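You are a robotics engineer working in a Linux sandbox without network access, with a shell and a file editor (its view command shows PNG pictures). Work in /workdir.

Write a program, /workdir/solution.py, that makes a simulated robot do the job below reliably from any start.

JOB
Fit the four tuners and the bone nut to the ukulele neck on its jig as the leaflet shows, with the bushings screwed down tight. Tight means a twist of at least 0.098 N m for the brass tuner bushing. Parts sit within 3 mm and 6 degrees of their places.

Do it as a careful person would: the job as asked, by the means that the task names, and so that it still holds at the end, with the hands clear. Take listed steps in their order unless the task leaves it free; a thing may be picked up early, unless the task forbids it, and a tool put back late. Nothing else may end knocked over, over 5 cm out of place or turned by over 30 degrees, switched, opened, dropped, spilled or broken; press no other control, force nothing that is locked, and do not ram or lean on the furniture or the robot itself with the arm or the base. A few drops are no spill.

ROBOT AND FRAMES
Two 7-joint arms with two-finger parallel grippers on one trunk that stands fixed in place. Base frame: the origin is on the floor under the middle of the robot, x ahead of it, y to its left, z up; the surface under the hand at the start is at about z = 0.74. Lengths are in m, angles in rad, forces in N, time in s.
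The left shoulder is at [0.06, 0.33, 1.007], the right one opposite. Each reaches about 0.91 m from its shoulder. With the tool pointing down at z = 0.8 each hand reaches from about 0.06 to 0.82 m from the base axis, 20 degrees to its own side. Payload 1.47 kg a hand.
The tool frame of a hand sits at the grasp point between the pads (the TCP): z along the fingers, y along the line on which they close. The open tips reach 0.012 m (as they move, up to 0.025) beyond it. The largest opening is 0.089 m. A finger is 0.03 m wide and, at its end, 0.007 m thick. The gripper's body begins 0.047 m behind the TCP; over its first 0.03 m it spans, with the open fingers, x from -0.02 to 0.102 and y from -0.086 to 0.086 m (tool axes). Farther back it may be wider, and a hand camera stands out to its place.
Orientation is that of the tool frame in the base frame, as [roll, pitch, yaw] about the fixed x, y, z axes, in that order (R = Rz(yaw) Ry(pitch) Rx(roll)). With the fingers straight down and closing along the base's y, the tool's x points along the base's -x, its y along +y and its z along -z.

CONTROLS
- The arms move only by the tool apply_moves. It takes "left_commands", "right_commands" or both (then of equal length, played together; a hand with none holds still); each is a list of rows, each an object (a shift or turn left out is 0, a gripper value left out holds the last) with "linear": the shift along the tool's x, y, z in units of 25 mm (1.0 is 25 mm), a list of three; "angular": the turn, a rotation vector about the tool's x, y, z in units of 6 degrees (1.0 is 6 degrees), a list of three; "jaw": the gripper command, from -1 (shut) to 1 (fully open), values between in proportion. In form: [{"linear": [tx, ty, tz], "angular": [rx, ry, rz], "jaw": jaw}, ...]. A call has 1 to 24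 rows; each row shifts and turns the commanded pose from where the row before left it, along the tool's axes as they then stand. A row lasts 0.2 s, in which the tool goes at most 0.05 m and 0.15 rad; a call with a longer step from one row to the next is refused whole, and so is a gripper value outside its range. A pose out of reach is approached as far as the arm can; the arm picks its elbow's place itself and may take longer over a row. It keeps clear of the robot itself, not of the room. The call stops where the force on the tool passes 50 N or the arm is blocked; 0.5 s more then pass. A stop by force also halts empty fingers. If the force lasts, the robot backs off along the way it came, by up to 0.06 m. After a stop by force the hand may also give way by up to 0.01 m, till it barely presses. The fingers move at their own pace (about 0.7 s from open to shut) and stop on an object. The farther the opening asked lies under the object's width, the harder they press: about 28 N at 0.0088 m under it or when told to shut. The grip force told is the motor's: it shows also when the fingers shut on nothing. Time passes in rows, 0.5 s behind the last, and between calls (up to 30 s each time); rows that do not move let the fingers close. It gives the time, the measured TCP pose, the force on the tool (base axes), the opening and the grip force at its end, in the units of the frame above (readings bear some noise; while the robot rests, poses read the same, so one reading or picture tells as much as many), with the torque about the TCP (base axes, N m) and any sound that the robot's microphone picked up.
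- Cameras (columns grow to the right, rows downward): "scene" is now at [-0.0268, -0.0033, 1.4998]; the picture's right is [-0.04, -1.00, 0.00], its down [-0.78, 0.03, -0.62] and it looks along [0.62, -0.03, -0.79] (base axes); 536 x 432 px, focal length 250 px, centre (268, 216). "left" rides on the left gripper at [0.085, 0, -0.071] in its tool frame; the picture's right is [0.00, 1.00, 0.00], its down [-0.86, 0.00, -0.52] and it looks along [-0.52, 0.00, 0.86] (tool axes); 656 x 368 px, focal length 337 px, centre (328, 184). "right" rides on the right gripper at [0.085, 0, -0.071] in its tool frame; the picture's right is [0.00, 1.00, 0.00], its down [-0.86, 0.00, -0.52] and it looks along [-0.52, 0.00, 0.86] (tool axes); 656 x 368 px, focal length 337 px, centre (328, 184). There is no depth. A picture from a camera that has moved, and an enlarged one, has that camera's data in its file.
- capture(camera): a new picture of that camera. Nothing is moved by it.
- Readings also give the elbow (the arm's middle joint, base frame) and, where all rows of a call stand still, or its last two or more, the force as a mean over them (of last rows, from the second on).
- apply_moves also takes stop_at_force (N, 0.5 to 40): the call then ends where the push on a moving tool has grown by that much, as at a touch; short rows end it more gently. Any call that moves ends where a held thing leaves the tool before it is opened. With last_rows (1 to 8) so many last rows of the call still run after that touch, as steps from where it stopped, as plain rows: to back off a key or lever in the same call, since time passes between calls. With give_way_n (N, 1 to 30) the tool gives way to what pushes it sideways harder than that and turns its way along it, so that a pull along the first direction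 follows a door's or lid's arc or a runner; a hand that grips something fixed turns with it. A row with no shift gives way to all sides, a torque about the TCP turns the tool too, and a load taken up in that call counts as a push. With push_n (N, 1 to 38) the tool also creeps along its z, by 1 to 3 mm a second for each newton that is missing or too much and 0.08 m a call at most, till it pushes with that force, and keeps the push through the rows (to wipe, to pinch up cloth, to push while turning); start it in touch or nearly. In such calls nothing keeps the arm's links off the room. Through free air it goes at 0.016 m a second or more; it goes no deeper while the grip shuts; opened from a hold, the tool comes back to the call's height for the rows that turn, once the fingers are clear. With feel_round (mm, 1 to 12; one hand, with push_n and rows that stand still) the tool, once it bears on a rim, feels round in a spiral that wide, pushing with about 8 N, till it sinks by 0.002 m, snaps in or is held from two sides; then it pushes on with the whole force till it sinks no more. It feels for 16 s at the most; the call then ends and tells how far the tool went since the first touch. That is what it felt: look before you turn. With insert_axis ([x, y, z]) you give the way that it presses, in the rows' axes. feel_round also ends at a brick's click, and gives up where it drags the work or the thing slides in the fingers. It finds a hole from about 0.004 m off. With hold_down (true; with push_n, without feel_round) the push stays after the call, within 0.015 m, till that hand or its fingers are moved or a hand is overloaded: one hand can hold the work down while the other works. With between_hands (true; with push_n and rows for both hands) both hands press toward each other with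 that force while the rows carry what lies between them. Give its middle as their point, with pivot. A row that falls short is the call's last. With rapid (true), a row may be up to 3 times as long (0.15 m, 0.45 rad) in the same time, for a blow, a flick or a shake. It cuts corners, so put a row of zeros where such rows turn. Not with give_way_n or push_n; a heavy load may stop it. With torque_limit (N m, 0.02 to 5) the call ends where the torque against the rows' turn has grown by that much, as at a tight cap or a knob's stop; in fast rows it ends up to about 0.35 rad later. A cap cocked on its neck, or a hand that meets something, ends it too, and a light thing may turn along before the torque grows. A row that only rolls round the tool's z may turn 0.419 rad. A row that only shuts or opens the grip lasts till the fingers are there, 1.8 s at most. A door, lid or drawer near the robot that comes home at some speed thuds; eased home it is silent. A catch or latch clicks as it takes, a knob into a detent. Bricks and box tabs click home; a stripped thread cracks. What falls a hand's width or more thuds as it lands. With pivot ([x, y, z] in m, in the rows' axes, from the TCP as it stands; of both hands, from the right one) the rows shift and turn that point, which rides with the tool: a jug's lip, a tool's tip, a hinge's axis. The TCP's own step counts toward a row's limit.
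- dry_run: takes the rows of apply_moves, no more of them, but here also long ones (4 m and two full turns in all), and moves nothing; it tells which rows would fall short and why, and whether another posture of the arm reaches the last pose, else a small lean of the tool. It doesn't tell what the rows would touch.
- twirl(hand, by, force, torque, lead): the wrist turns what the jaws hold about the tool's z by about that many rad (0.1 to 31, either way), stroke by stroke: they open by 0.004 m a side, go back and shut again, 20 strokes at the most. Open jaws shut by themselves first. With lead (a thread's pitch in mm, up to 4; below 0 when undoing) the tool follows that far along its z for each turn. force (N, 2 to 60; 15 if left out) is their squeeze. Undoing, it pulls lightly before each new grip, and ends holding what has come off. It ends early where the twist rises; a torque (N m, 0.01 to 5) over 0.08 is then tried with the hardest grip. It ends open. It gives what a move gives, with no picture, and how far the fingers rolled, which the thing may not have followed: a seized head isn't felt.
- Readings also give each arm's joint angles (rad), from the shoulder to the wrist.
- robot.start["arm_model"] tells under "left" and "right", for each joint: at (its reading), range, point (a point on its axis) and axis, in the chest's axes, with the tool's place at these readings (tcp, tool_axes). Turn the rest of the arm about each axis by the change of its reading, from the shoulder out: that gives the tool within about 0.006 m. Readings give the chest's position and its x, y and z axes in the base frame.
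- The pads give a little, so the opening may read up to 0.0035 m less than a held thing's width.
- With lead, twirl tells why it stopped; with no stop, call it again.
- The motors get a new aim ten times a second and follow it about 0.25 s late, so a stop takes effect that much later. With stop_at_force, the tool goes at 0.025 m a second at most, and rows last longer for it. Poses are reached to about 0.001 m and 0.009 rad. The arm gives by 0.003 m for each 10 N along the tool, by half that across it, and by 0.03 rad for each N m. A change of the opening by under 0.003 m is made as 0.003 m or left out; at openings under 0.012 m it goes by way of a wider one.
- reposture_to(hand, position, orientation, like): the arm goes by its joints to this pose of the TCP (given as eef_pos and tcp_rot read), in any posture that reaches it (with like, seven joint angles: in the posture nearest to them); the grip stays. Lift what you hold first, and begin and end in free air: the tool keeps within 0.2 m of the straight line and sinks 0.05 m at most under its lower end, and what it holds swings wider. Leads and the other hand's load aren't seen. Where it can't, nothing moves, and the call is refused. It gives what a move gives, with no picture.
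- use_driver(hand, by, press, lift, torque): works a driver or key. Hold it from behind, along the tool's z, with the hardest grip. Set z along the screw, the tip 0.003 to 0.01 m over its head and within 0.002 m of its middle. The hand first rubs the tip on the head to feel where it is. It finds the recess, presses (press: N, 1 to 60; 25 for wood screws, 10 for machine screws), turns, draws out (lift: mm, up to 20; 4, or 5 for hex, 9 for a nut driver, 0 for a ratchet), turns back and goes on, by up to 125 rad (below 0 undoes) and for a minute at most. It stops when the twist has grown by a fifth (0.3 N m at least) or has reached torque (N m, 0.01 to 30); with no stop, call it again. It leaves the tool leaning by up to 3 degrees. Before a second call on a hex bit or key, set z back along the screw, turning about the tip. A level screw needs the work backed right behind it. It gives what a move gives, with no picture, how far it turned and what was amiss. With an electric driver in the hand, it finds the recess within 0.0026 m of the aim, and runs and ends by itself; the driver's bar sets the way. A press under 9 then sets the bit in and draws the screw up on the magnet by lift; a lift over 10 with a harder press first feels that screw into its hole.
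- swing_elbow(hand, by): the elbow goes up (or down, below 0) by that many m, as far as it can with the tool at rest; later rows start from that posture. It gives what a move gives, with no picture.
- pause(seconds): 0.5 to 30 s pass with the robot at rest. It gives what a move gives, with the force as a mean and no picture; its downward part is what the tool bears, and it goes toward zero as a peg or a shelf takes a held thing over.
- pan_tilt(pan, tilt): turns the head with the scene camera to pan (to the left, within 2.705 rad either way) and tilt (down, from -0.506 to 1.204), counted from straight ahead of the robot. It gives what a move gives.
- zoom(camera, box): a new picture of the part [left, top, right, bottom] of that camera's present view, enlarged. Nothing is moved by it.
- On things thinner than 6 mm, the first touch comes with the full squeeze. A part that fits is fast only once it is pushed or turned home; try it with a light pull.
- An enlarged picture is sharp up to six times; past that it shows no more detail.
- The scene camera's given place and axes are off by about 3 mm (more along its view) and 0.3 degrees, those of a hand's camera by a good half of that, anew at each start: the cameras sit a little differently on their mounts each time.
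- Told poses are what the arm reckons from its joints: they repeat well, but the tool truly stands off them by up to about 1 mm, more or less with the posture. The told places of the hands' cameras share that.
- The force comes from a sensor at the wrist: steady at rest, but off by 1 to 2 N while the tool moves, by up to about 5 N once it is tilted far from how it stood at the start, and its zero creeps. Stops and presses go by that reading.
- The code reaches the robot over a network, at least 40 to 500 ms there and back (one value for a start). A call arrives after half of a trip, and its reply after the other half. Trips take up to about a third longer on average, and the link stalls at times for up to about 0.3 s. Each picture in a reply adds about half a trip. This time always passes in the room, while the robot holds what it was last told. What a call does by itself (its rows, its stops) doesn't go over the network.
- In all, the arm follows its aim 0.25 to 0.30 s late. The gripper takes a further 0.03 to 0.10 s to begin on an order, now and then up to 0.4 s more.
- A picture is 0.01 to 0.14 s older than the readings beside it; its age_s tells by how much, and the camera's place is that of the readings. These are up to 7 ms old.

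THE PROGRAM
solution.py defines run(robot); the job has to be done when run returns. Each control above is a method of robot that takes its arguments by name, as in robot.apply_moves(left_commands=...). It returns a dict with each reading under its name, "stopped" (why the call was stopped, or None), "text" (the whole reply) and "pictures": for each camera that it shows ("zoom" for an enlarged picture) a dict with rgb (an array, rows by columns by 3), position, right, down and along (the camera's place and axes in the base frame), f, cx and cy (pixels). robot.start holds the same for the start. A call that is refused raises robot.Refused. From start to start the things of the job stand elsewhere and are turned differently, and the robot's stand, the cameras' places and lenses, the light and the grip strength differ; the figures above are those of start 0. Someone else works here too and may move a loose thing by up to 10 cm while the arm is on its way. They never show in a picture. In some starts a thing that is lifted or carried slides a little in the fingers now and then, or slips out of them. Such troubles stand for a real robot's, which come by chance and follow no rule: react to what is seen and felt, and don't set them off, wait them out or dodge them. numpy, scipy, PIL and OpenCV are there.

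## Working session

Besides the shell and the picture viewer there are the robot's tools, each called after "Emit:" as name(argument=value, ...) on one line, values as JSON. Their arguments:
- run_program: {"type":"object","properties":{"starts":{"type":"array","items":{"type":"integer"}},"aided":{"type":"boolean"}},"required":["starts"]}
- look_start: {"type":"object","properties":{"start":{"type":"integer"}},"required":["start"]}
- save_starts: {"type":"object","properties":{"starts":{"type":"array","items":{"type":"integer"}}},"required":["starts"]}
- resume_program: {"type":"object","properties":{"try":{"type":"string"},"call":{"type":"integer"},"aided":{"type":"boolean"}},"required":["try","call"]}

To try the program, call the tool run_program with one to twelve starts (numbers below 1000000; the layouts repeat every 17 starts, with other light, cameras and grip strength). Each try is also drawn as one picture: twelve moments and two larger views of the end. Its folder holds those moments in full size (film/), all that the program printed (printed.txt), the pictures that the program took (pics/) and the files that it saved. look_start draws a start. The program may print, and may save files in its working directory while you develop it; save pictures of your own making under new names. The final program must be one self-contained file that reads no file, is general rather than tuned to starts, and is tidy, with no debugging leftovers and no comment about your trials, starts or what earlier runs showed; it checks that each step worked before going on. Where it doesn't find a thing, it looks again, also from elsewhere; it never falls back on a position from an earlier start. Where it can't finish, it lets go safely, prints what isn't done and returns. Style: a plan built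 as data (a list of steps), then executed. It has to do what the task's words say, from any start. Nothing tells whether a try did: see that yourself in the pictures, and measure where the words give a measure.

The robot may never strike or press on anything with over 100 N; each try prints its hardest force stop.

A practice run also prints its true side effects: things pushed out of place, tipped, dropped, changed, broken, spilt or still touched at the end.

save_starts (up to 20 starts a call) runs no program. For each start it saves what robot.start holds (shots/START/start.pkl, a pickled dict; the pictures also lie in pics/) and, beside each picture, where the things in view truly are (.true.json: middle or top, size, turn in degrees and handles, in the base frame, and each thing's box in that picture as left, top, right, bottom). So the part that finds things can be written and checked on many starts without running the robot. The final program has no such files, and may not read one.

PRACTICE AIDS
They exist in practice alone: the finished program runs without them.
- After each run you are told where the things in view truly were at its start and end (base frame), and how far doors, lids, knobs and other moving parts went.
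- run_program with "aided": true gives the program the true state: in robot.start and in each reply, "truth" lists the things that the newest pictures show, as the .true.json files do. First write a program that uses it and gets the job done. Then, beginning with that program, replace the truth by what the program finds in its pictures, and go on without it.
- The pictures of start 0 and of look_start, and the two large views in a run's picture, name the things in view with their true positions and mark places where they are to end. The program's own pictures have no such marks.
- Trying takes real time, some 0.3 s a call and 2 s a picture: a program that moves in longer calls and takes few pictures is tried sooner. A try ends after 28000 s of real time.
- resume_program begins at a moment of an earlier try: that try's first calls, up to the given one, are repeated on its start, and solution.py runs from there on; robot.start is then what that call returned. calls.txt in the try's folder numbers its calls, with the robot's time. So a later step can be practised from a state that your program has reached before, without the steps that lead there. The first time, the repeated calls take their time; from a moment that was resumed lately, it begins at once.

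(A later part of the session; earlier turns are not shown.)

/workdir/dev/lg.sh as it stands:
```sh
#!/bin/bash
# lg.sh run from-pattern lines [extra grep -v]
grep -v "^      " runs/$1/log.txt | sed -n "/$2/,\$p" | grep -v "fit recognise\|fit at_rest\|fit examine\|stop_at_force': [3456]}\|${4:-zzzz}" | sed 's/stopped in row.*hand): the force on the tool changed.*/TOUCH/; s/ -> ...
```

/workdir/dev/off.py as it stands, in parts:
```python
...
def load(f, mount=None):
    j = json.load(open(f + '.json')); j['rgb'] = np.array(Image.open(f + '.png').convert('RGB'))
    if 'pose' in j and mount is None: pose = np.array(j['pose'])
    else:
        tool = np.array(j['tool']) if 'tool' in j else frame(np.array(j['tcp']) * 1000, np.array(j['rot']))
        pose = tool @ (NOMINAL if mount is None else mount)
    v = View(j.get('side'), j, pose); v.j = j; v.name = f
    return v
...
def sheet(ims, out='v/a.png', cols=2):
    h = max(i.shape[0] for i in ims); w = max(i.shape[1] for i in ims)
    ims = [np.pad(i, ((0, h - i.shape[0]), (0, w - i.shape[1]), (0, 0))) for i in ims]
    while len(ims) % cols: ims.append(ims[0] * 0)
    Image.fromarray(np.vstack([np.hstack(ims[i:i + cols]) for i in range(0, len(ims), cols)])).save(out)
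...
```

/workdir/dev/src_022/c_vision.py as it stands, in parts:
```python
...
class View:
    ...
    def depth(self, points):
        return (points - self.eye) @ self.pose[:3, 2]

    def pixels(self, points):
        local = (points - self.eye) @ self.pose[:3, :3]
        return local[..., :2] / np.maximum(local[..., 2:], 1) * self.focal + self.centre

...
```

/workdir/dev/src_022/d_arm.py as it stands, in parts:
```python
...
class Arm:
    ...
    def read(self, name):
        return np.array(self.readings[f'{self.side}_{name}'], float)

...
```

Emit:
run_program(starts=[99,100,101,102,103,104,106,107,109,112,113,115])

```text
start 99: the program ran to its end; ended at 2097 s after 808 calls; force stops 0; side effects: none; picture: runs/022_start99/film.png
truly, at the start (base frame, m): ukulele tuner middle [0.558, 0.024, 0.778], turned -180.0 degrees; ukulele tuner middle [0.579, -0.113, 0.778], turned 137.0 degrees; ukulele tuner middle [0.425, -0.11, 0.76], turned 125.0 degrees; ukulele tuner middle [0.58, -0.235, 0.778], turned -6.0 degrees; ukulele neck middle [0.495, -0.037, 0.777], turned -90.0 degrees; white bone nut middle [0.681, -0.236, 0.763], turned 170.0 degrees; brass tuner bushing middle [0.652, 0.085, 0.764], turned -42.0 degrees; brass tuner bushing middle [0.629, -0.04, 0.764], turned 123.0 degrees; brass tuner bushing middle [0.697, -0.107, 0.746], turned -136.0 degrees; brass tuner bushing middle [0.631, 0.012, 0.764], turned 38.0 degrees; polishing cloth middle [0.544, 0.28, 0.76], its own corners [[0.553, 0.24, 0.741], [0.618, 0.3, 0.741], [0.565, 0.221, 0.765], [0.422, 0.314, 0.741]], 22% lying open; brass baseplate middle [0.5, -0.352, 0.747], turned -90.0 degrees; tuner jig board middle [0.575, -0.038, 0.755], turned -90.0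 degrees; wound coil middle [0.585, -0.342, 0.746], turned -90.0 degrees; wound coil middle [0.643, -0.342, 0.746], turned -90.0 degrees; wax tin middle [0.74, 0.243, 0.76], turned -90.0 degrees
truly, at the end (base frame, m): ukulele tuner middle [0.646, 0.12, 0.778], turned -93.0 degrees; ukulele tuner middle [0.646, 0.074, 0.778], turned -93.0 degrees; ukulele tuner middle [0.584, 0.075, 0.778], turned 87.0 degrees; ukulele tuner middle [0.584, 0.121, 0.778], turned 87.0 degrees; ukulele neck middle [0.615, -0.037, 0.78], turned -90.0 degrees; white bone nut middle [0.614, 0.032, 0.788], turned 91.0 degrees; brass tuner bushing middle [0.632, 0.074, 0.785], turned -67.0 degrees; brass tuner bushing middle [0.597, 0.12, 0.785], turned -53.0 degrees; brass tuner bushing middle [0.632, 0.12, 0.785], turned 28.0 degrees; brass tuner bushing middle [0.598, 0.074, 0.785], turned -61.0 degrees; brass baseplate middle [0.5, -0.352, 0.747], turned -90.0 degrees; black tone knob middle [0.538, 0.522, 0.756], turned -90.0 degrees; polishing cloth middle [0.544, 0.28, 0.76], its own corners [[0.553, 0.24, 0.741], [0.618, 0.3, 0.741], [0.565, 0.221, 0.765], [0.422, 0.314, 0.741]], 22% lying open; wound coil middle [0.585, -0.342, 0.746], turned -90.0 degrees; knurled cap nut middle [0.6, 0.52, 0.754], turned -90.0 degrees; wound coil middle [0.643, -0.342, 0.746], turned -90.0 degrees
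Done: tuners, neck, bushings and nut are fitted.

start 100: the program did not end by itself; ended at 69 s after 50 calls; force stops 0; side effects: none; picture: runs/022_start100/film.png
truly, at the start (base frame, m): ukulele tuner middle [0.558, 0.024, 0.778], turned -180.0 degrees; ukulele tuner middle [0.426, -0.136, 0.76], turned 174.0 degrees; ukulele tuner middle [0.558, -0.126, 0.778], turned -180.0 degrees; ukulele tuner middle [0.64, -0.237, 0.778], turned 100.0 degrees; ukulele neck middle [0.495, -0.037, 0.777], turned -90.0 degrees; white bone nut middle [0.685, -0.062, 0.763], turned -48.0 degrees; brass tuner bushing middle [0.634, -0.132, 0.764], turned -76.0 degrees; brass tuner bushing middle [0.621, -0.032, 0.764], turned 36.0 degrees; brass tuner bushing middle [0.676, 0.06, 0.764], turned -105.0 degrees; brass tuner bushing middle [0.563, 0.089, 0.764], turned -66.0 degrees; polishing cloth middle [0.544, 0.28, 0.76], its own corners [[0.553, 0.24, 0.741], [0.618, 0.3, 0.741], [0.565, 0.221, 0.765], [0.422, 0.314, 0.741]], 22% lying open; brass baseplate middle [0.5, -0.352, 0.747], turned -90.0 degrees; tuner jig board middle [0.575, -0.038, 0.755], turned -90.0 degrees; wound coil middle [0.585, -0.342, 0.746], turned -90.0 degrees; wax tin middle [0.74, 0.243, 0.76], turned -90.0 degrees; wound coil middle [0.643, -0.342, 0.746], turned -90.0 degrees
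truly, at the end (base frame, m): ukulele tuner middle [0.558, 0.024, 0.778], turned -180.0 degrees; ukulele tuner middle [0.426, -0.136, 0.76], turned 174.0 degrees; ukulele tuner middle [0.558, -0.126, 0.778], turned -180.0 degrees; ukulele tuner middle [0.64, -0.237, 0.778], turned 100.0 degrees; ukulele neck middle [0.495, -0.037, 0.777], turned -90.0 degrees; white bone nut middle [0.685, -0.062, 0.763], turned -48.0 degrees; brass tuner bushing middle [0.634, -0.132, 0.764], turned -76.0 degrees; brass tuner bushing middle [0.621, -0.032, 0.764], turned 36.0 degrees; brass tuner bushing middle [0.676, 0.06, 0.764], turned -105.0 degrees; brass tuner bushing middle [0.563, 0.089, 0.764], turned -66.0 degrees; tuner jig board middle [0.575, -0.038, 0.755], turned -90.0 degrees; wound coil middle [0.643, -0.342, 0.746], turned -90.0 degrees; wound coil middle [0.585, -0.342, 0.746], turned -90.0 degrees; ukulele neck leaflet middle [0.864, -0.048, 0.873], turned -87.0 degrees; cream pickup cover middle [0.72, -0.347, 0.752], turned -90.0 degrees; black tone knob middle [0.538, 0.522, 0.756], turned -90.0 degrees

start 101: the program ran to its end; ended at 2376 s after 977 calls; force stops 0; side effects: none; picture: runs/022_start101/film.png
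truly, at the start (base frame, m): ukulele tuner middle [0.559, 0.073, 0.778], turned -15.0 degrees; ukulele tuner middle [0.558, -0.001, 0.778], turned -180.0 degrees; ukulele tuner middle [0.397, -0.016, 0.76], turned 61.0 degrees; ukulele tuner middle [0.622, -0.046, 0.778], turned -12.0 degrees; ukulele neck middle [0.495, 0.013, 0.777], turned -90.0 degrees; white bone nut middle [0.701, -0.217, 0.745], turned 48.0 degrees; brass tuner bushing middle [0.705, -0.061, 0.746], turned -61.0 degrees; brass tuner bushing middle [0.675, 0.115, 0.764], turned -70.0 degrees; brass tuner bushing middle [0.654, -0.098, 0.764], turned -75.0 degrees; brass tuner bushing middle [0.639, 0.05, 0.764], turned 91.0 degrees; polishing cloth middle [0.544, 0.33, 0.76], its own corners [[0.553, 0.29, 0.741], [0.618, 0.35, 0.741], [0.565, 0.271, 0.765], [0.422, 0.364, 0.741]], 22% lying open; brass baseplate middle [0.5, -0.302, 0.747], turned -90.0 degrees; wound coil middle [0.585, -0.292, 0.746], turned -90.0 degrees; tuner jig board middle [0.575, 0.012, 0.755], turned -90.0 degrees; wax tin middle [0.74, 0.293, 0.76], turned -90.0 degrees; wound coil middle [0.643, -0.292, 0.746], turned -90.0 degrees
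truly, at the end (base frame, m): ukulele tuner middle [0.584, 0.125, 0.778], turned 88.0 degrees; ukulele tuner middle [0.646, 0.124, 0.778], turned -92.0 degrees; ukulele tuner middle [0.584, 0.172, 0.778], turned 87.0 degrees; ukulele tuner middle [0.646, 0.17, 0.778], turned -92.0 degrees; ukulele neck middle [0.615, 0.014, 0.78], turned -90.0 degrees; white bone nut middle [0.615, 0.083, 0.788], turned -91.0 degrees; brass tuner bushing middle [0.598, 0.171, 0.785], turned -1.0 degrees; brass tuner bushing middle [0.598, 0.125, 0.785], turned -137.0 degrees; brass tuner bushing middle [0.632, 0.171, 0.785], turned 176.0 degrees; brass tuner bushing middle [0.632, 0.125, 0.785], turned -48.0 degrees; brass baseplate middle [0.5, -0.302, 0.747], turned -90.0 degrees; polishing cloth middle [0.544, 0.33, 0.76], its own corners [[0.553, 0.29, 0.741], [0.618, 0.35, 0.741], [0.565, 0.271, 0.765], [0.422, 0.364, 0.741]], 22% lying open; black tone knob middle [0.538, 0.572, 0.756], turned -90.0 degrees; wound coil middle [0.585, -0.292, 0.746], turned -90.0 degrees; knurled cap nut middle [0.6, 0.57, 0.754], turned -90.0 degrees; ceramic bar magnet middle [0.6, -0.627, 0.744], turned -90.0 degrees
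put bushing 3 on its post: the bushing was not gripped as meant
put bushing 4 on its post: the bushing does not lie as was thought
Done: tuners, neck, bushings and nut are fitted.

start 102: the program ran to its end; ended at 4948 s after 2338 calls; force stops 0; side effects: none; picture: runs/022_start102/film.png
truly, at the start (base frame, m): ukulele tuner middle [0.436, 0.072, 0.76], turned 18.0 degrees; ukulele tuner middle [0.587, 0.069, 0.778], turned 81.0 degrees; ukulele tuner middle [0.558, -0.076, 0.778], turned -180.0 degrees; ukulele tuner middle [0.722, -0.051, 0.75], turned -62.0 degrees; ukulele neck middle [0.495, 0.013, 0.777], turned -90.0 degrees; white bone nut middle [0.701, -0.213, 0.745], turned 14.0 degrees; brass tuner bushing middle [0.592, 0.165, 0.764], turned -118.0 degrees; brass tuner bushing middle [0.614, 0.028, 0.764], turned 83.0 degrees; brass tuner bushing middle [0.674, 0.093, 0.764], turned -149.0 degrees; brass tuner bushing middle [0.594, -0.12, 0.764], turned 82.0 degrees; brass baseplate middle [0.5, -0.302, 0.747], turned -90.0 degrees; wound coil middle [0.585, -0.292, 0.746], turned -90.0 degrees; polishing cloth middle [0.544, 0.33, 0.76], its own corners [[0.553, 0.29, 0.741], [0.618, 0.35, 0.741], [0.565, 0.271, 0.765], [0.422, 0.364, 0.741]], 22% lying open; tuner jig board middle [0.575, 0.012, 0.755], turned -90.0 degrees; wound coil middle [0.643, -0.292, 0.746], turned -90.0 degrees; cream pickup cover middle [0.72, -0.297, 0.752], turned -90.0 degrees
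truly, at the end (base frame, m): ukulele tuner middle [0.646, 0.17, 0.778], turned -93.0 degrees; ukulele tuner middle [0.646, 0.124, 0.778], turned -93.0 degrees; ukulele tuner middle [0.584, 0.125, 0.778], turned 87.0 degrees; ukulele tuner middle [0.584, 0.171, 0.778], turned 86.0 degrees; ukulele neck middle [0.614, 0.012, 0.78], turned -90.0 degrees; white bone nut middle [0.637, -0.045, 0.761], turned -157.0 degrees; brass tuner bushing middle [0.597, 0.124, 0.785], turned -69.0 degrees; brass tuner bushing middle [0.632, 0.17, 0.785], turned -90.0 degrees; brass tuner bushing middle [0.597, 0.17, 0.785], turned 7.0 degrees; brass tuner bushing middle [0.632, 0.124, 0.785], turned -3.0 degrees; brass baseplate middle [0.5, -0.302, 0.747], turned -90.0 degrees; polishing cloth middle [0.544, 0.33, 0.76], its own corners [[0.553, 0.29, 0.741], [0.618, 0.35, 0.741], [0.565, 0.271, 0.765], [0.422, 0.364, 0.741]], 22% lying open; black tone knob middle [0.538, 0.572, 0.756], turned -90.0 degrees; wound coil middle [0.585, -0.292, 0.746], turned -90.0 degrees; knurled cap nut middle [0.6, 0.57, 0.754], turned -90.0 degrees; ceramic bar magnet middle [0.6, -0.627, 0.744], turned -90.0 degrees
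stand the nut in its slot: the nut slipped in the fingers
have the hands empty: the nut has fallen
stand the nut in its slot: no loose nut was found
stand the nut in its slot: no loose nut was found
stand the nut in its slot: no loose nut was found
stand the nut in its slot: no loose nut was found
stand the nut in its slot: no loose nut was found
stand the nut in its slot: no loose nut was found
stand the nut in its slot: no loose nut was found
Not done: find the jig and the parts; stand the nut in its slot; look the work over

start 103: the program ran to its end; ended at 2028 s after 795 calls; force stops 0; side effects: none; picture: runs/022_start103/film.png
truly, at the start (base frame, m): ukulele tuner middle [0.422, 0.075, 0.76], turned -123.0 degrees; ukulele tuner middle [0.558, 0.099, 0.778], turned -180.0 degrees; ukulele tuner middle [0.42, 0.016, 0.76], turned 165.0 degrees; ukulele tuner middle [0.684, 0.047, 0.778], turned -150.0 degrees; ukulele neck middle [0.495, 0.113, 0.777], turned -90.0 degrees; white bone nut middle [0.566, -0.11, 0.745], turned 100.0 degrees; brass tuner bushing middle [0.656, -0.115, 0.746], turned -29.0 degrees; brass tuner bushing middle [0.703, -0.034, 0.746], turned -109.0 degrees; brass tuner bushing middle [0.602, 0.04, 0.764], turned -88.0 degrees; brass tuner bushing middle [0.602, 0.118, 0.764], turned -9.0 degrees; polishing cloth middle [0.544, 0.43, 0.76], its own corners [[0.553, 0.39, 0.741], [0.618, 0.45, 0.741], [0.565, 0.371, 0.765], [0.422, 0.464, 0.741]], 22% lying open; tuner jig board middle [0.575, 0.112, 0.755], turned -90.0 degrees; brass baseplate middle [0.5, -0.202, 0.747], turned -90.0 degrees; wax tin middle [0.74, 0.393, 0.76], turned -90.0 degrees; wound coil middle [0.585, -0.192, 0.746],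 turned -90.0 degrees; white spray cap middle [0.74, 0.478, 0.759], turned -90.0 degrees
truly, at the end (base frame, m): ukulele tuner middle [0.584, 0.225, 0.778], turned 87.0 degrees; ukulele tuner middle [0.646, 0.224, 0.778], turned -93.0 degrees; ukulele tuner middle [0.584, 0.271, 0.778], turned 87.0 degrees; ukulele tuner middle [0.646, 0.27, 0.778], turned -92.0 degrees; ukulele neck middle [0.615, 0.113, 0.78], turned -90.0 degrees; white bone nut middle [0.615, 0.182, 0.788], turned 89.0 degrees; brass tuner bushing middle [0.597, 0.27, 0.785], turned 76.0 degrees; brass tuner bushing middle [0.632, 0.27, 0.785], turned -3.0 degrees; brass tuner bushing middle [0.632, 0.224, 0.785], turned -2.0 degrees; brass tuner bushing middle [0.597, 0.224, 0.785], turned 6.0 degrees; polishing cloth middle [0.544, 0.43, 0.76], its own corners [[0.553, 0.39, 0.741], [0.618, 0.45, 0.741], [0.565, 0.371, 0.765], [0.422, 0.464, 0.741]], 22% lying open; brass baseplate middle [0.5, -0.202, 0.747], turned -90.0 degrees; ceramic bar magnet middle [0.6, -0.527, 0.744], turned -90.0 degrees; black tone knob middle [0.538, 0.672, 0.756], turned -90.0 degrees; maple spacer middle [0.65, -0.527, 0.744], turned -90.0 degrees; wound coil middle [0.585, -0.192, 0.746], turned -90.0 degrees
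put bushing 4 on its post: the right arm fell short of a pose
Done: tuners, neck, bushings and nut are fitted.

start 104: the program ran to its end; ended at 2284 s after 875 calls; force stops 0; side effects: none; picture: runs/022_start104/film.png
truly, at the start (base frame, m): ukulele tuner middle [0.558, 0.074, 0.778], turned -180.0 degrees; ukulele tuner middle [0.403, 0.004, 0.76], turned 76.0 degrees; ukulele tuner middle [0.573, -0.086, 0.778], turned -145.0 degrees; ukulele tuner middle [0.606, 0.077, 0.778], turned -16.0 degrees; ukulele neck middle [0.495, 0.013, 0.777], turned -90.0 degrees; white bone nut middle [0.698, 0.073, 0.745], turned -166.0 degrees; brass tuner bushing middle [0.63, -0.108, 0.764], turned 28.0 degrees; brass tuner bushing middle [0.61, -0.03, 0.764], turned 58.0 degrees; brass tuner bushing middle [0.673, -0.123, 0.764], turned -7.0 degrees; brass tuner bushing middle [0.596, -0.179, 0.764], turned 105.0 degrees; tuner jig board middle [0.575, 0.012, 0.755], turned -90.0 degrees; polishing cloth middle [0.544, 0.33, 0.76], its own corners [[0.553, 0.29, 0.741], [0.618, 0.35, 0.741], [0.565, 0.271, 0.765], [0.422, 0.364, 0.741]], 22% lying open; brass baseplate middle [0.5, -0.302, 0.747], turned -90.0 degrees; wound coil middle [0.585, -0.292, 0.746], turned -90.0 degrees; wound coil middle [0.643, -0.292, 0.746], turned -90.0 degrees; wax tin middle [0.74, 0.293, 0.76], turned -90.0 degrees
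truly, at the end (base frame, m): ukulele tuner middle [0.646, 0.123, 0.778], turned -94.0 degrees; ukulele tuner middle [0.584, 0.125, 0.778], turned 87.0 degrees; ukulele tuner middle [0.646, 0.17, 0.778], turned -92.0 degrees; ukulele tuner middle [0.585, 0.171, 0.778], turned 87.0 degrees; ukulele neck middle [0.616, 0.012, 0.78], turned -90.0 degrees; white bone nut middle [0.618, 0.081, 0.788], turned 89.0 degrees; brass tuner bushing middle [0.598, 0.171, 0.785], turned -140.0 degrees; brass tuner bushing middle [0.633, 0.124, 0.785], turned -84.0 degrees; brass tuner bushing middle [0.633, 0.17, 0.785], turned 112.0 degrees; brass tuner bushing middle [0.598, 0.124, 0.785], turned 128.0 degrees; brass baseplate middle [0.5, -0.302, 0.747], turned -90.0 degrees; polishing cloth middle [0.544, 0.33, 0.76], its own corners [[0.553, 0.29, 0.741], [0.618, 0.35, 0.741], [0.565, 0.271, 0.765], [0.422, 0.364, 0.741]], 22% lying open; wound coil middle [0.585, -0.292, 0.746], turned -90.0 degrees; ceramic bar magnet middle [0.6, -0.627, 0.744], turned -90.0 degrees; wound coil middle [0.643, -0.292, 0.746], turned -90.0 degrees
Done: tuners, neck, bushings and nut are fitted.

start 106: the program ran to its end; ended at 2200 s after 959 calls; force stops 0; side effects: none; picture: runs/022_start106/film.png
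truly, at the start (base frame, m): ukulele tuner middle [0.658, 0.074, 0.778], turned -180.0 degrees; ukulele tuner middle [0.658, -0.001, 0.778], turned -180.0 degrees; ukulele tuner middle [0.507, 0.009, 0.76], turned 122.0 degrees; ukulele tuner middle [0.721, 0.04, 0.778], turned -89.0 degrees; ukulele neck middle [0.595, 0.013, 0.777], turned -90.0 degrees; white bone nut middle [0.701, 0.001, 0.763], turned -60.0 degrees; brass tuner bushing middle [0.701, -0.106, 0.764], turned 103.0 degrees; brass tuner bushing middle [0.728, -0.051, 0.764], turned -174.0 degrees; brass tuner bushing middle [0.794, -0.183, 0.747], turned -89.0 degrees; brass tuner bushing middle [0.616, -0.211, 0.747], turned -54.0 degrees; brass baseplate middle [0.6, -0.302, 0.747], turned -90.0 degrees; wound coil middle [0.685, -0.292, 0.746], turned -90.0 degrees; wound coil middle [0.743, -0.292, 0.746], turned -90.0 degrees; cream pickup cover middle [0.82, -0.297, 0.752], turned -90.0 degrees; tuner jig board middle [0.675, 0.012, 0.755], turned -90.0 degrees
truly, at the end (base frame, m): ukulele tuner middle [0.684, 0.171, 0.778], turned 86.0 degrees; ukulele tuner middle [0.746, 0.169, 0.778], turned -93.0 degrees; ukulele tuner middle [0.684, 0.125, 0.778], turned 88.0 degrees; ukulele tuner middle [0.746, 0.123, 0.778], turned -92.0 degrees; ukulele neck middle [0.715, 0.012, 0.78], turned -90.0 degrees; white bone nut middle [0.717, 0.081, 0.788], turned -89.0 degrees; brass tuner bushing middle [0.733, 0.124, 0.785], turned -53.0 degrees; brass tuner bushing middle [0.733, 0.17, 0.785], turned 125.0 degrees; brass tuner bushing middle [0.698, 0.124, 0.785], turned 88.0 degrees; brass tuner bushing middle [0.698, 0.17, 0.785], turned 51.0 degrees; brass baseplate middle [0.6,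 -0.302, 0.747], turned -90.0 degrees; polishing cloth middle [0.644, 0.33, 0.76], its own corners [[0.653, 0.29, 0.741], [0.718, 0.35, 0.741], [0.665, 0.271, 0.765], [0.522, 0.364, 0.741]], 22% lying open; black tone knob middle [0.638, 0.572, 0.756], turned -90.0 degrees
Done: tuners, neck, bushings and nut are fitted.

start 107: the program ran to its end; ended at 3049 s after 1207 calls; force stops 0; side effects: none; picture: runs/022_start107/film.png
truly, at the start (base frame, m): ukulele tuner middle [0.632, 0.076, 0.778], turned 139.0 degrees; ukulele tuner middle [0.465, -0.041, 0.76], turned -141.0 degrees; ukulele tuner middle [0.609, -0.06, 0.778], turned -136.0 degrees; ukulele tuner middle [0.672, -0.022, 0.778], turned -150.0 degrees; ukulele neck middle [0.545, 0.013, 0.777], turned -90.0 degrees; white bone nut middle [0.707, -0.205, 0.758], turned -168.0 degrees; brass tuner bushing middle [0.651, 0.165, 0.764], turned 13.0 degrees; brass tuner bushing middle [0.699, -0.07, 0.764], turned 28.0 degrees; brass tuner bushing middle [0.722, -0.142, 0.764], turned 163.0 degrees; brass tuner bushing middle [0.638, -0.205, 0.747], turned -178.0 degrees; brass baseplate middle [0.55, -0.302, 0.747], turned -90.0 degrees; polishing cloth middle [0.594, 0.33, 0.76], its own corners [[0.603, 0.29, 0.741], [0.668, 0.35, 0.741], [0.615, 0.271, 0.765], [0.472, 0.364, 0.741]], 22% lying open; wound coil middle [0.635, -0.292, 0.746], turned -90.0 degrees; tuner jig board middle [0.625, 0.012, 0.755], turned -90.0 degrees; wound coil middle [0.693, -0.292, 0.746], turned -90.0 degrees
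truly, at the end (base frame, m): ukulele tuner middle [0.634, 0.125, 0.778], turned 87.0 degrees; ukulele tuner middle [0.634, 0.171, 0.778], turned 86.0 degrees; ukulele tuner middle [0.696, 0.17, 0.778], turned -92.0 degrees; ukulele tuner middle [0.696, 0.124, 0.778], turned -91.0 degrees; ukulele neck middle [0.665, 0.013, 0.78], turned -90.0 degrees; white bone nut middle [0.666, 0.082, 0.788], turned -91.0 degrees; brass tuner bushing middle [0.682, 0.17, 0.785], turned -49.0 degrees; brass tuner bushing middle [0.683, 0.124, 0.785], turned -45.0 degrees; brass tuner bushing middle [0.648, 0.124, 0.785], turned -151.0 degrees; brass tuner bushing middle [0.648, 0.17, 0.785], turned 125.0 degrees; brass baseplate middle [0.55, -0.302, 0.747], turned -90.0 degrees; polishing cloth middle [0.594, 0.33, 0.76], its own corners [[0.603, 0.29, 0.741], [0.668, 0.35, 0.741], [0.615, 0.271, 0.765], [0.472, 0.364, 0.741]], 22% lying open; black tone knob middle [0.588, 0.572, 0.756], turned -90.0 degrees; wound coil middle [0.635, -0.292, 0.746], turned -90.0 degrees; knurled cap nut middle [0.65, 0.57, 0.754], turned -90.0 degrees
stand tuner 1 in its pocket: the tuner slipped in the fingers
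have the hands empty: the tuner has fallen
put bushing 2 on its post: the bushing slipped in the fingers
have the hands empty: the bushing has fallen
put bushing 4 on its post: the bushing slipped in the fingers
have the hands empty: the bushing has fallen
stand the nut in its slot: the nut does not lie as was thought
stand the nut in its slot: the nut slipped in the fingers
have the hands empty: the nut has fallen
stand the nut in its slot: the nut slipped in the fingers
have the hands empty: the nut has fallen
Done: tuners, neck, bushings and nut are fitted.

start 109: the program ran to its end; ended at 2454 s after 1017 calls; force stops 0; side effects: none; picture: runs/022_start109/film.png
truly, at the start (base frame, m): ukulele tuner middle [0.401, -0.067, 0.76], turned 16.0 degrees; ukulele tuner middle [0.4, -0.144, 0.76], turned 144.0 degrees; ukulele tuner middle [0.558, -0.176, 0.778], turned -180.0 degrees; ukulele tuner middle [0.557, -0.345, 0.762], turned -5.0 degrees; ukulele neck middle [0.495, -0.087, 0.777], turned -90.0 degrees; white bone nut middle [0.647, -0.313, 0.755], turned -165.0 degrees; brass tuner bushing middle [0.602, -0.077, 0.764], turned 148.0 degrees; brass tuner bushing middle [0.563, -0.24, 0.764], turned 7.0 degrees; brass tuner bushing middle [0.613, -0.018, 0.764], turned -45.0 degrees; brass tuner bushing middle [0.636, -0.271, 0.764], turned 1.0 degrees; polishing cloth middle [0.544, 0.23, 0.76], its own corners [[0.553, 0.19, 0.741], [0.618, 0.25, 0.741], [0.565, 0.171, 0.765], [0.422, 0.264, 0.741]], 22% lying open; tuner jig board middle [0.575, -0.088, 0.755], turned -90.0 degrees; brass baseplate middle [0.5, -0.402, 0.747], turned -90.0 degrees; wound coil middle [0.585, -0.392, 0.746], turned -90.0 degrees
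truly, at the end (base frame, m): ukulele tuner middle [0.646, 0.07, 0.778], turned -93.0 degrees; ukulele tuner middle [0.584, 0.025, 0.778], turned 87.0 degrees; ukulele tuner middle [0.646, 0.024, 0.778], turned -92.0 degrees; ukulele tuner middle [0.584, 0.072, 0.778], turned 87.0 degrees; ukulele neck middle [0.615, -0.087, 0.78], turned -90.0 degrees; white bone nut middle [0.615, -0.018, 0.788], turned 90.0 degrees; brass tuner bushing middle [0.632, 0.071, 0.785], turned 42.0 degrees; brass tuner bushing middle [0.597, 0.025, 0.785], turned -176.0 degrees; brass tuner bushing middle [0.633, 0.025, 0.785], turned 111.0 degrees; brass tuner bushing middle [0.597, 0.071, 0.785], turned 119.0 degrees; brass baseplate middle [0.5, -0.402, 0.747], turned -90.0 degrees; black tone knob middle [0.538, 0.472, 0.756], turned -90.0 degrees; wound coil middle [0.586, -0.392, 0.746], turned -90.0 degrees; knurled cap nut middle [0.6, 0.47, 0.754], turned -90.0 degrees; polishing cloth middle [0.544, 0.23, 0.76], its own corners [[0.553, 0.19, 0.741], [0.618, 0.25, 0.741], [0.565, 0.171, 0.765], [0.422, 0.264, 0.741]], 22% lying open; wound coil middle [0.643, -0.392, 0.746], turned -90.0 degrees
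stand tuner 2 in its pocket: the tuner would not go in
stand tuner 4 in its pocket: the tuner could not be reached by the fingers
stand tuner 4 in its pocket: the tuner slipped in the fingers
have the hands empty: the tuner has fallen
put bushing 4 on its post: the bushing slipped in the fingers
have the hands empty: the bushing has fallen
Done: tuners, neck, bushings and nut are fitted.

start 112: the program ran to its end; ended at 2501 s after 953 calls; force stops 0; side effects: none; picture: runs/022_start112/film.png
truly, at the start (base frame, m): ukulele tuner middle [0.477, -0.054, 0.76], turned 70.0 degrees; ukulele tuner middle [0.626, -0.122, 0.778], turned -151.0 degrees; ukulele tuner middle [0.482, 0.026, 0.76], turned -22.0 degrees; ukulele tuner middle [0.675, -0.12, 0.778], turned -167.0 degrees; ukulele neck middle [0.545, -0.037, 0.777], turned -90.0 degrees; white bone nut middle [0.579, -0.26, 0.755], turned 166.0 degrees; brass tuner bushing middle [0.734, 0.088, 0.764], turned 118.0 degrees; brass tuner bushing middle [0.701, -0.029, 0.764], turned -7.0 degrees; brass tuner bushing middle [0.712, 0.022, 0.764], turned 128.0 degrees; brass tuner bushing middle [0.677, -0.064, 0.764], turned 113.0 degrees; polishing cloth middle [0.594, 0.28, 0.76], its own corners [[0.603, 0.24, 0.741], [0.668, 0.3, 0.741], [0.615, 0.221, 0.765], [0.472, 0.314, 0.741]], 22% lying open; tuner jig board middle [0.625, -0.038, 0.755], turned -90.0 degrees; brass baseplate middle [0.55, -0.352, 0.747], turned -90.0 degrees; wax tin middle [0.79, 0.243, 0.76], turned -90.0 degrees; white spray cap middle [0.79, 0.328, 0.759], turned -90.0 degrees; wound coil middle [0.635, -0.342, 0.746], turned -90.0 degrees
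truly, at the end (base frame, m): ukulele tuner middle [0.634, 0.121, 0.778], turned 87.0 degrees; ukulele tuner middle [0.634, 0.075, 0.778], turned 88.0 degrees; ukulele tuner middle [0.696, 0.074, 0.778], turned -92.0 degrees; ukulele tuner middle [0.696, 0.12, 0.778], turned -92.0 degrees; ukulele neck middle [0.665, -0.038, 0.78], turned -90.0 degrees; white bone nut middle [0.664, 0.031, 0.788], turned -91.0 degrees; brass tuner bushing middle [0.647, 0.12, 0.785], turned -94.0 degrees; brass tuner bushing middle [0.647, 0.074, 0.785], turned 177.0 degrees; brass tuner bushing middle [0.682, 0.12, 0.785], turned 121.0 degrees; brass tuner bushing middle [0.683, 0.074, 0.785], turned -44.0 degrees; brass baseplate middle [0.55, -0.352, 0.747], turned -90.0 degrees; black tone knob middle [0.588, 0.522, 0.756], turned -90.0 degrees; polishing cloth middle [0.594, 0.28, 0.76], its own corners [[0.603, 0.24, 0.741], [0.668, 0.3, 0.741], [0.615, 0.221, 0.765], [0.472, 0.314, 0.741]], 22% lying open; wound coil middle [0.635, -0.342, 0.746], turned -90.0 degrees; knurled cap nut middle [0.65, 0.52, 0.754], turned -90.0 degrees
clear the neck's place on the jig: the bushing slipped in the fingers
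have the hands empty: the bushing has fallen
stand tuner 3 in its pocket: the tuner slipped in the fingers
have the hands empty: the tuner has fallen
Done: tuners, neck, bushings and nut are fitted.

start 113: the program ran to its end; ended at 2329 s after 870 calls; force stops 0; side effects: none; picture: runs/022_start113/film.png
truly, at the start (base frame, m): ukulele tuner middle [0.473, -0.043, 0.76], turned 64.0 degrees; ukulele tuner middle [0.603, -0.138, 0.778], turned 10.0 degrees; ukulele tuner middle [0.62, 0.044, 0.778], turned -45.0 degrees; ukulele tuner middle [0.691, -0.115, 0.778], turned 77.0 degrees; ukulele neck middle [0.545, -0.037, 0.777], turned -90.0 degrees; white bone nut middle [0.734, -0.018, 0.763], turned -34.0 degrees; brass tuner bushing middle [0.719, 0.058, 0.764], turned -74.0 degrees; brass tuner bushing middle [0.665, -0.034, 0.764], turned 142.0 degrees; brass tuner bushing middle [0.685, 0.009, 0.764], turned 75.0 degrees; brass tuner bushing middle [0.724, -0.24, 0.764], turned -83.0 degrees; tuner jig board middle [0.625, -0.038, 0.755], turned -90.0 degrees; brass baseplate middle [0.55, -0.352, 0.747], turned -90.0 degrees; polishing cloth middle [0.594, 0.28, 0.76], its own corners [[0.603, 0.24, 0.741], [0.668, 0.3, 0.741], [0.615, 0.221, 0.765], [0.472, 0.314, 0.741]], 22% lying open; wound coil middle [0.635, -0.342, 0.746], turned -90.0 degrees; wound coil middle [0.693, -0.342, 0.746], turned -90.0 degrees; cream pickup cover middle [0.77, -0.347, 0.752], turned -90.0 degrees
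truly, at the end (base frame, m): ukulele tuner middle [0.696, 0.12, 0.778], turned -93.0 degrees; ukulele tuner middle [0.634, 0.075, 0.778], turned 87.0 degrees; ukulele tuner middle [0.634, 0.121, 0.778], turned 86.0 degrees; ukulele tuner middle [0.696, 0.074, 0.778], turned -93.0 degrees; ukulele neck middle [0.665, -0.038, 0.78], turned -90.0 degrees; white bone nut middle [0.664, 0.031, 0.788], turned -90.0 degrees; brass tuner bushing middle [0.683, 0.121, 0.785], turned 135.0 degrees; brass tuner bushing middle [0.648, 0.075, 0.785], turned 24.0 degrees; brass tuner bushing middle [0.683, 0.074, 0.785], turned 179.0 degrees; brass tuner bushing middle [0.648, 0.121, 0.785], turned 67.0 degrees; brass baseplate middle [0.55, -0.352, 0.747], turned -90.0 degrees; black tone knob middle [0.588, 0.522, 0.756], turned -90.0 degrees; polishing cloth middle [0.594, 0.28, 0.76], its own corners [[0.603, 0.24, 0.741], [0.668, 0.3, 0.741], [0.615, 0.221, 0.765], [0.472, 0.314, 0.741]], 22% lying open; wound coil middle [0.635, -0.342, 0.746], turned -90.0 degrees; knurled cap nut middle [0.65, 0.52, 0.754], turned -90.0 degrees
stand the nut in its slot: the right arm fell short of a pose
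Done: tuners, neck, bushings and nut are fitted.

start 115: the program ran to its end; ended at 2146 s after 839 calls; force stops 0; side effects: none; picture: runs/022_start115/film.png
truly, at the start (base frame, m): ukulele tuner middle [0.427, -0.062, 0.76], turned -127.0 degrees; ukulele tuner middle [0.558, -0.001, 0.778], turned -180.0 degrees; ukulele tuner middle [0.587, -0.064, 0.778], turned -108.0 degrees; ukulele tuner middle [0.597, -0.225, 0.75], turned -169.0 degrees; ukulele neck middle [0.495, 0.013, 0.777], turned -90.0 degrees; white bone nut middle [0.702, -0.177, 0.743], turned 10.0 degrees; brass tuner bushing middle [0.623, 0.072, 0.764], turned -144.0 degrees; brass tuner bushing middle [0.706, -0.087, 0.746], turned -151.0 degrees; brass tuner bushing middle [0.634, -0.07, 0.764], turned 7.0 degrees; brass tuner bushing middle [0.638, -0.013, 0.764], turned 159.0 degrees; polishing cloth middle [0.544, 0.33, 0.76], its own corners [[0.553, 0.29, 0.741], [0.618, 0.35, 0.741], [0.565, 0.271, 0.765], [0.422, 0.364, 0.741]], 22% lying open; tuner jig board middle [0.575, 0.012, 0.755], turned -90.0 degrees; wax tin middle [0.74, 0.293, 0.76], turned -90.0 degrees; brass baseplate middle [0.5, -0.302, 0.747], turned -90.0 degrees; wound coil middle [0.585, -0.292, 0.746], turned -90.0 degrees; lemon oil middle [0.825, 0.288, 0.778], turned -90.0 degrees
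truly, at the end (base frame, m): ukulele tuner middle [0.584, 0.125, 0.778], turned 87.0 degrees; ukulele tuner middle [0.646, 0.124, 0.778], turned -93.0 degrees; ukulele tuner middle [0.646, 0.17, 0.778], turned -93.0 degrees; ukulele tuner middle [0.584, 0.171, 0.778], turned 87.0 degrees; ukulele neck middle [0.615, 0.013, 0.78], turned -90.0 degrees; white bone nut middle [0.616, 0.082, 0.788], turned 90.0 degrees; brass tuner bushing middle [0.598, 0.17, 0.785], turned 53.0 degrees; brass tuner bushing middle [0.633, 0.17, 0.785], turned 105.0 degrees; brass tuner bushing middle [0.598, 0.124, 0.785], turned -172.0 degrees; brass tuner bushing middle [0.633, 0.124, 0.785], turned 49.0 degrees; brass baseplate middle [0.5, -0.302, 0.747], turned -90.0 degrees; polishing cloth middle [0.544, 0.33, 0.76], its own corners [[0.553, 0.29, 0.741], [0.618, 0.35, 0.741], [0.565, 0.271, 0.765], [0.422, 0.364, 0.741]], 22% lying open; black tone knob middle [0.538, 0.572, 0.756], turned -90.0 degrees; wound coil middle [0.585, -0.292, 0.746], turned -90.0 degrees; ceramic bar magnet middle [0.6, -0.627, 0.744], turned -90.0 degrees; wound coil middle [0.643, -0.292, 0.746], turned -90.0 degrees
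Done: tuners, neck, bushings and nut are fitted.
```

```bash
cd /workdir; ls runs/022_start100 | head -30; cat runs/022_start100/printed.txt | tail -20; tail -8 runs/022_start100/log.txt | cut -c1-200; tail -3 runs/022_start100/calls.txt | cut -c1-200; grep -h "^STEP draw" runs/022_*/log.txt
```

```text
calls.txt
film
film.png
log.txt
p001.json
p001.png
p002.json
p002.png
p003.json
p003.png
p004.json
p004.png
p005.json
p005.png
p006.json
p006.png
p007.json
p007.png
p008.json
p008.png
p009.json
p009.png
p010.json
p010.png
p011.json
p011.png
p012.json
p012.png
p013.json
p013.png
      pic p017
      #45 r apply  at [ 600.4 -174.1 1022.7] yaw -149 lean 11 e [-0.5 -0.3 -0.4] w 88.9 F [-0.4  0.  -0.5] q[ 0.  -0.1  1.1] 
      #46 r apply  at [ 622.9 -172.6 1022.4] yaw 180 lean 16 e [-0.6  0.1 -0.7] w 88.9 F [-0.2  0.  -0.3] q[-0.  -0.1  0.9] 
      #47 r pause  at [ 622.9 -172.7 1022.5] yaw 180 lean 16 e [-0.6  0.  -0.6] w 88.9 F [-0.4  0.  -0.5] q[-0.  -0.1  0.9] 
      pic p018
      pic p019
      pic p020
    fit register p009,p010 0.47 n3229 d[-1.1,0.1,0.0,-0.0,0.0,0.2] -> [614.4  97.3 758. ] yaw 0 tilt 0
48 68.0 s zoom
49 68.2 s zoom
50 68.5 s zoom
STEP draw the hands back (real 2984s, clock 2368.8)
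STEP draw the hands back (real 4694s, clock 4936.5)
STEP draw the hands back (real 2673s, clock 2022.4)
STEP draw the hands back (real 2733s, clock 2277.2)
STEP draw the hands back (real 2867s, clock 2193.5)
STEP draw the hands back (real 3379s, clock 3042.8)
STEP draw the hands back (real 2954s, clock 2446.8)
STEP draw the hands back (real 3066s, clock 2494.5)
STEP draw the hands back (real 2940s, clock 2322.8)
STEP draw the hands back (real 2632s, clock 2137.8)
STEP draw the hands back (real 2649s, clock 2090.3)
```

```bash
cd /workdir; dev/lg.sh 022_start102 "STEP stand the nut" 60 | cut -c1-150
```

```text
STEP stand the nut in its slot (real 2717s, clock 2057.3)
  take nut [ 701.2 -212.1  740. ] yaw 104 tilt 0 by right cost 10.4 w 6 o 14 lean 0 off 3 bite 1.8 then None
    fit take p108 0.83 n142 d[0.8,0.5,-0.0,0.0,-0.0,-0.1]
   !#782 r apply  at [642.4 -18.1 845.8] yaw -145 lean 0 e [ 30.3 -99.4  15.9] w 0.0 F [ 0.7 -0.1 -1. ] q[ 0.1 -0.   1.1] stopped in row 11 (right han
  TROUBLE Trouble('the nut slipped in the fingers')
  state 1
STEP have the hands empty (real 2730s, clock 2080.8)
  TROUBLE Trouble('the nut has fallen')
  state 2
STEP find the jig and the parts (real 2730s, clock 2080.8)
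    fit register p109,p110 0.43 n2480 d[-1.4,0.8,-0.0,0.0,0.0,0.3]
    detect nut 16.6s [0.62, 0.62, 0.46, 0.39, 0.34, 0.33]
    detect nut 1.2s [0.3, 0.23, 0.22, 0.22, 0.22, 0.22]
    detect nut 1.0s [0.27, 0.23, 0.22, 0.2, 0.19, 0.19]
  examine nut [ 511. -278.  743.] -> False [ 510.5 -278.2  743.1] yaw 91 tilt 89
    detect nut 1.1s [0.28, 0.25, 0.24, 0.22, 0.2, 0.2]
    detect nut 1.2s [0.28, 0.27, 0.27, 0.24, 0.24, 0.24]
  examine nut [ 487. -278.  743.] -> False [ 486.6 -278.1  743.2] yaw 90 tilt 85
    detect nut 1.3s [0.28, 0.27, 0.26, 0.25, 0.25, 0.24]
  examine nut [ 487. -269.  744.] -> False [ 486.6 -268.9  743.5] yaw 90 tilt 87
    detect nut 1.2s [0.23, 0.22, 0.2, 0.2, 0.19, 0.18]
  examine nut [606. -84. 803.] -> False [605.7 -84.  802.9] yaw -7 tilt 84
    detect nut 1.3s [0.28, 0.25, 0.24, 0.23, 0.23, 0.21]
  examine nut [ 485. -271.  752.] -> False [ 485.2 -271.1  751.9] yaw 93 tilt 86
    fit register p135,p136 0.42 n2478 d[-0.0,-0.8,0.0,0.0,-0.0,0.3]
    detect nut 23.6s [0.36, 0.28, 0.28, 0.27, 0.26, 0.26]
    detect nut 1.2s [0.14, 0.14, 0.14, 0.13, 0.12, 0.1]
  examine nut [ 638. -181.  775.] -> False [ 638.4 -181.1  775.3] yaw 81 tilt 69
    detect nut 1.2s [0.21, 0.18, 0.18, 0.17, 0.17, 0.16]
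  examine nut [ 603. -134.  796.] -> False [ 603.4 -133.5  795.9] yaw 178 tilt 102
    detect nut 1.3s [0.21, 0.21, 0.2, 0.2, 0.13, 0.12]
  examine nut [440. 192. 746.] -> False [440.3 192.  746.5] yaw -4 tilt 105
    detect nut 1.4s [0.23, 0.22, 0.2, 0.19, 0.19, 0.19]
  examine nut [578. 145. 763.] -> False [577.8 145.1 763.5] yaw 90 tilt 8
    detect nut 1.3s [0.3, 0.23, 0.23, 0.23, 0.22, 0.21]
  examine nut [607. -90. 796.] -> False [607.  -90.3 796. ] yaw 2 tilt 96
    fit register p157,p158 0.50 n771 d[-0.1,-0.8,0.0,-0.0,-0.0,0.2]
    detect nut 10.0s [0.37, 0.35, 0.33, 0.33, 0.33, 0.32]
    detect nut 1.0s [0.21, 0.18, 0.18, 0.17, 0.17, 0.17]
  examine nut [ 602. -371.  758.] -> False [ 601.7 -371.   757.8] yaw -19 tilt 92
    detect nut 1.1s [0.28, 0.26, 0.26, 0.25, 0.25, 0.24]
  examine nut [ 517. -330.  752.] -> False [ 516.8 -330.1  751.5] yaw -79 tilt 91
    detect nut 1.2s [0.27, 0.25, 0.25, 0.24, 0.22, 0.21]
  examine nut [ 491. -330.  750.] -> False [ 491.3 -330.   750.3] yaw -86 tilt 9
    detect nut 1.2s [0.08, 0.08, 0.07, 0.07, 0.07, 0.06]
  examine nut [490. 223. 772.] -> False [489.7 222.5 771.5] yaw 173 tilt 31
    detect nut 1.4s [0.17, 0.15, 0.15, 0.13, 0.13, 0.12]
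  examine nut [ 670. -192.  765.] -> False [ 670.  -191.9  764.6] yaw -1 tilt 104
    fit register p173,p174 0.51 n1860 d[-0.1,0.9,-0.0,-0.0,0.0,-0.2]
    detect nut 18.0s [0.38, 0.37, 0.36, 0.35, 0.34, 0.34]
    detect nut 1.2s [0.18, 0.15, 0.15, 0.15, 0.15, 0.15]
  examine nut [ 614. -149.  802.] -> False [ 613.7 -148.6  802.1] yaw -3 tilt 28
    detect nut 1.0s [0.22, 0.2, 0.2, 0.19, 0.19, 0.19]
  examine nut [617.  86. 791.] -> False [617.4  86.3 790.6] yaw 175 tilt 99
    detect nut 1.2s [0.19, 0.18, 0.17, 0.17, 0.17, 0.17]
  examine nut [709. 249. 752.] -> False [709.3 249.5 751.9] yaw -178 tilt 85
    detect nut 1.4s [0.21, 0.19, 0.18, 0.17, 0.17, 0.16]
  examine nut [ 500. -151.  782.] -> False [ 499.6 -151.2  781.9] yaw -176 tilt 85
    detect nut 1.0s [0.21, 0.19, 0.17, 0.17, 0.16, 0.15]
  examine nut [ 506. -150.  775.] -> False [ 506.  -150.5  774.9] yaw -177 tilt 85
```

```bash
cd /workdir; dmesg 2>/dev/null | tail -5 | cut -c1-250; free -m; cat dev/show.py; cat dev/off.py; python3 - <<'E'
import json, numpy as np, glob
p=np.array([637,-45,761.])
for n in range(109,200):
    try: j=json.load(open(f'runs/022_start102/p{n:03d}.json'))
    except: continue
    T=np.array(j['pose']); l=(p-T[:3,3])@T[:3,:3]; u=l[:2]/l[2]*j['f']+[j['cx'],j['cy']]
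    if l[2]>0 and 0<u[0]<656 and 0<u[1]<368: print(n,u.round(),T[:3,3].round(), round(j['f']/l[2],1))
E
```

```text
               total        used        free      shared  buff/cache   available
Mem:            3984         385        2877          13         966        3599
Swap:              0           0           0
"""show.py run out scale name[:kind:x,y,z,rx,ry,rz] ...  plain pictures of a run"""
exec(open('/workdir/dev/off.py').read())
run,out,sc=sys.argv[1],sys.argv[2],float(sys.argv[3]); ims=[]
for n in sys.argv[4:]:
    v=load(f'runs/{run}/p{int(n):03d}'); im=cv2.resize(v.rgb,None,fx=sc,fy=sc,interpolation=cv2.INTER_AREA)
    cv2.putText(im,n,(4,16),0,.5,(255,0,0),1); ims.append(im)
sheet(ims,out,2 if sc>.6 else 3)
"""offline helpers: exec the src modules, load saved views"""
import glob, json, pickle, sys, time
from PIL import Image
for f in sorted(glob.glob('/workdir/src/*.py')): exec(compile(open(f).read(), f, 'exec'))
NOMINAL = frame((85, 0, -71), rot(-0.5435 * Y) @ rot(PI / 2 * Z))
def load(f, mount=None):
    j = json.load(open(f + '.json')); j['rgb'] = np.array(Image.open(f + '.png').convert('RGB'))
    if 'pose' in j and mount is None: pose = np.array(j['pose'])
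    else:
        tool = np.array(j['tool']) if 'tool' in j else frame(np.array(j['tcp']) * 1000, np.array(j['rot']))
        pose = tool @ (NOMINAL if mount is None else mount)
    v = View(j.get('side'), j, pose); v.j = j; v.name = f
    return v
def draw(view, items, scale=1.0, outline_only=False):
    im = cv2.resize(view.rgb, None, fx=scale, fy=scale, interpolation=cv2.INTER_AREA if scale < 1 else cv2.INTER_CUBIC)
    for shape, pose in items:
        p, s, g, w = edge_gaps(view, shape, pose, visible(view, shape, pose, outline_only), 0.5)
        for u, ww in zip(view.pixels(p), w * np.exp(-.5 * (g / .45) ** 2)):
            a, b = np.round((u + .5) * scale - .5).astype(int); im[b:b + 2, a:a + 2] = (0, 255, 0) if ww > .4 else (255, 0, 255)
    return im
def sheet(ims, out='v/a.png', cols=2):
    h = max(i.shape[0] for i in ims); w = max(i.shape[1] for i in ims)
    ims = [np.pad(i, ((0, h - i.shape[0]), (0, w - i.shape[1]), (0, 0))) for i in ims]
    while len(ims) % cols: ims.append(ims[0] * 0)
    Image.fromarray(np.vstack([np.hstack(ims[i:i + cols]) for i in range(0, len(ims), cols)])).save(out)
def six(T): return np.r_[T[:3, 3].round(2), (rotvec(T) / DEG).round(2)].tolist()
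111 [521. 126.] [ 437. -121. 1115.] 2.0
112 [155. 328.] [ 683. -123. 1115.] 2.2
113 [156.  79.] [ 683. -123. 1115.] 2.2
137 [396. 223.] [ 386.  -56. 1115.] 2.0
138 [302. 215.] [ 633.  -58. 1116.] 2.3
143 [ 24. 210.] [ 385.   84. 1113.] 2.0
144 [630. 210.] [ 633.   84. 1113.] 2.3
155 [ 91. 271.] [ 666. -132.  993.] 4.5
156 [165. 271.] [ 592. -161.  993.] 4.5
177 [ 17. 168.] [ 723. -190. 1115.] 2.2
```

```bash
cd /workdir; cat > dev/crop.py <<'E'
"""crop.py run x y z halfwidth_mm out n... : crops round a point"""
exec(open('/workdir/dev/off.py').read())
run=sys.argv[1]; p=np.array(list(map(float,sys.argv[2:5]))); h=float(sys.argv[5]); ims=[]
for n in sys.argv[7:]:
    v=load(f'runs/{run}/p{int(n):03d}'); u=v.pixels(p); r=h*v.focal/v.depth(p)
    M=np.array([[r/120,0,u[0]-r],[0,r/120,u[1]-r]]); im=cv2.warpAffine(v.rgb,M,(240,240),flags=cv2.INTER_CUBIC|cv2.WARP_INVERSE_MAP)
    cv2.putText(im,n,(4,16),0,.5,(255,0,0),1); ims.append(im)
sheet(ims,sys.argv[6],4)
E
python3 dev/crop.py 022_start102 637 -45 761 45 v/a.png 111 112 113 137 138 143 155 156; python3 -c "
import json; print(json.load(open('/workdir/runs/022_start102/p111.json')))" | cut -c1-100; python3 -c "
from PIL import Image; print(Image.open('/workdir/runs/022_start102/p111.png').size)"
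```

```text
{'pose': [[0.098169865649588, 0.9617334098148357, 0.2557958676841186, 436.6045096767713], [0.9951661
(656, 368)
```

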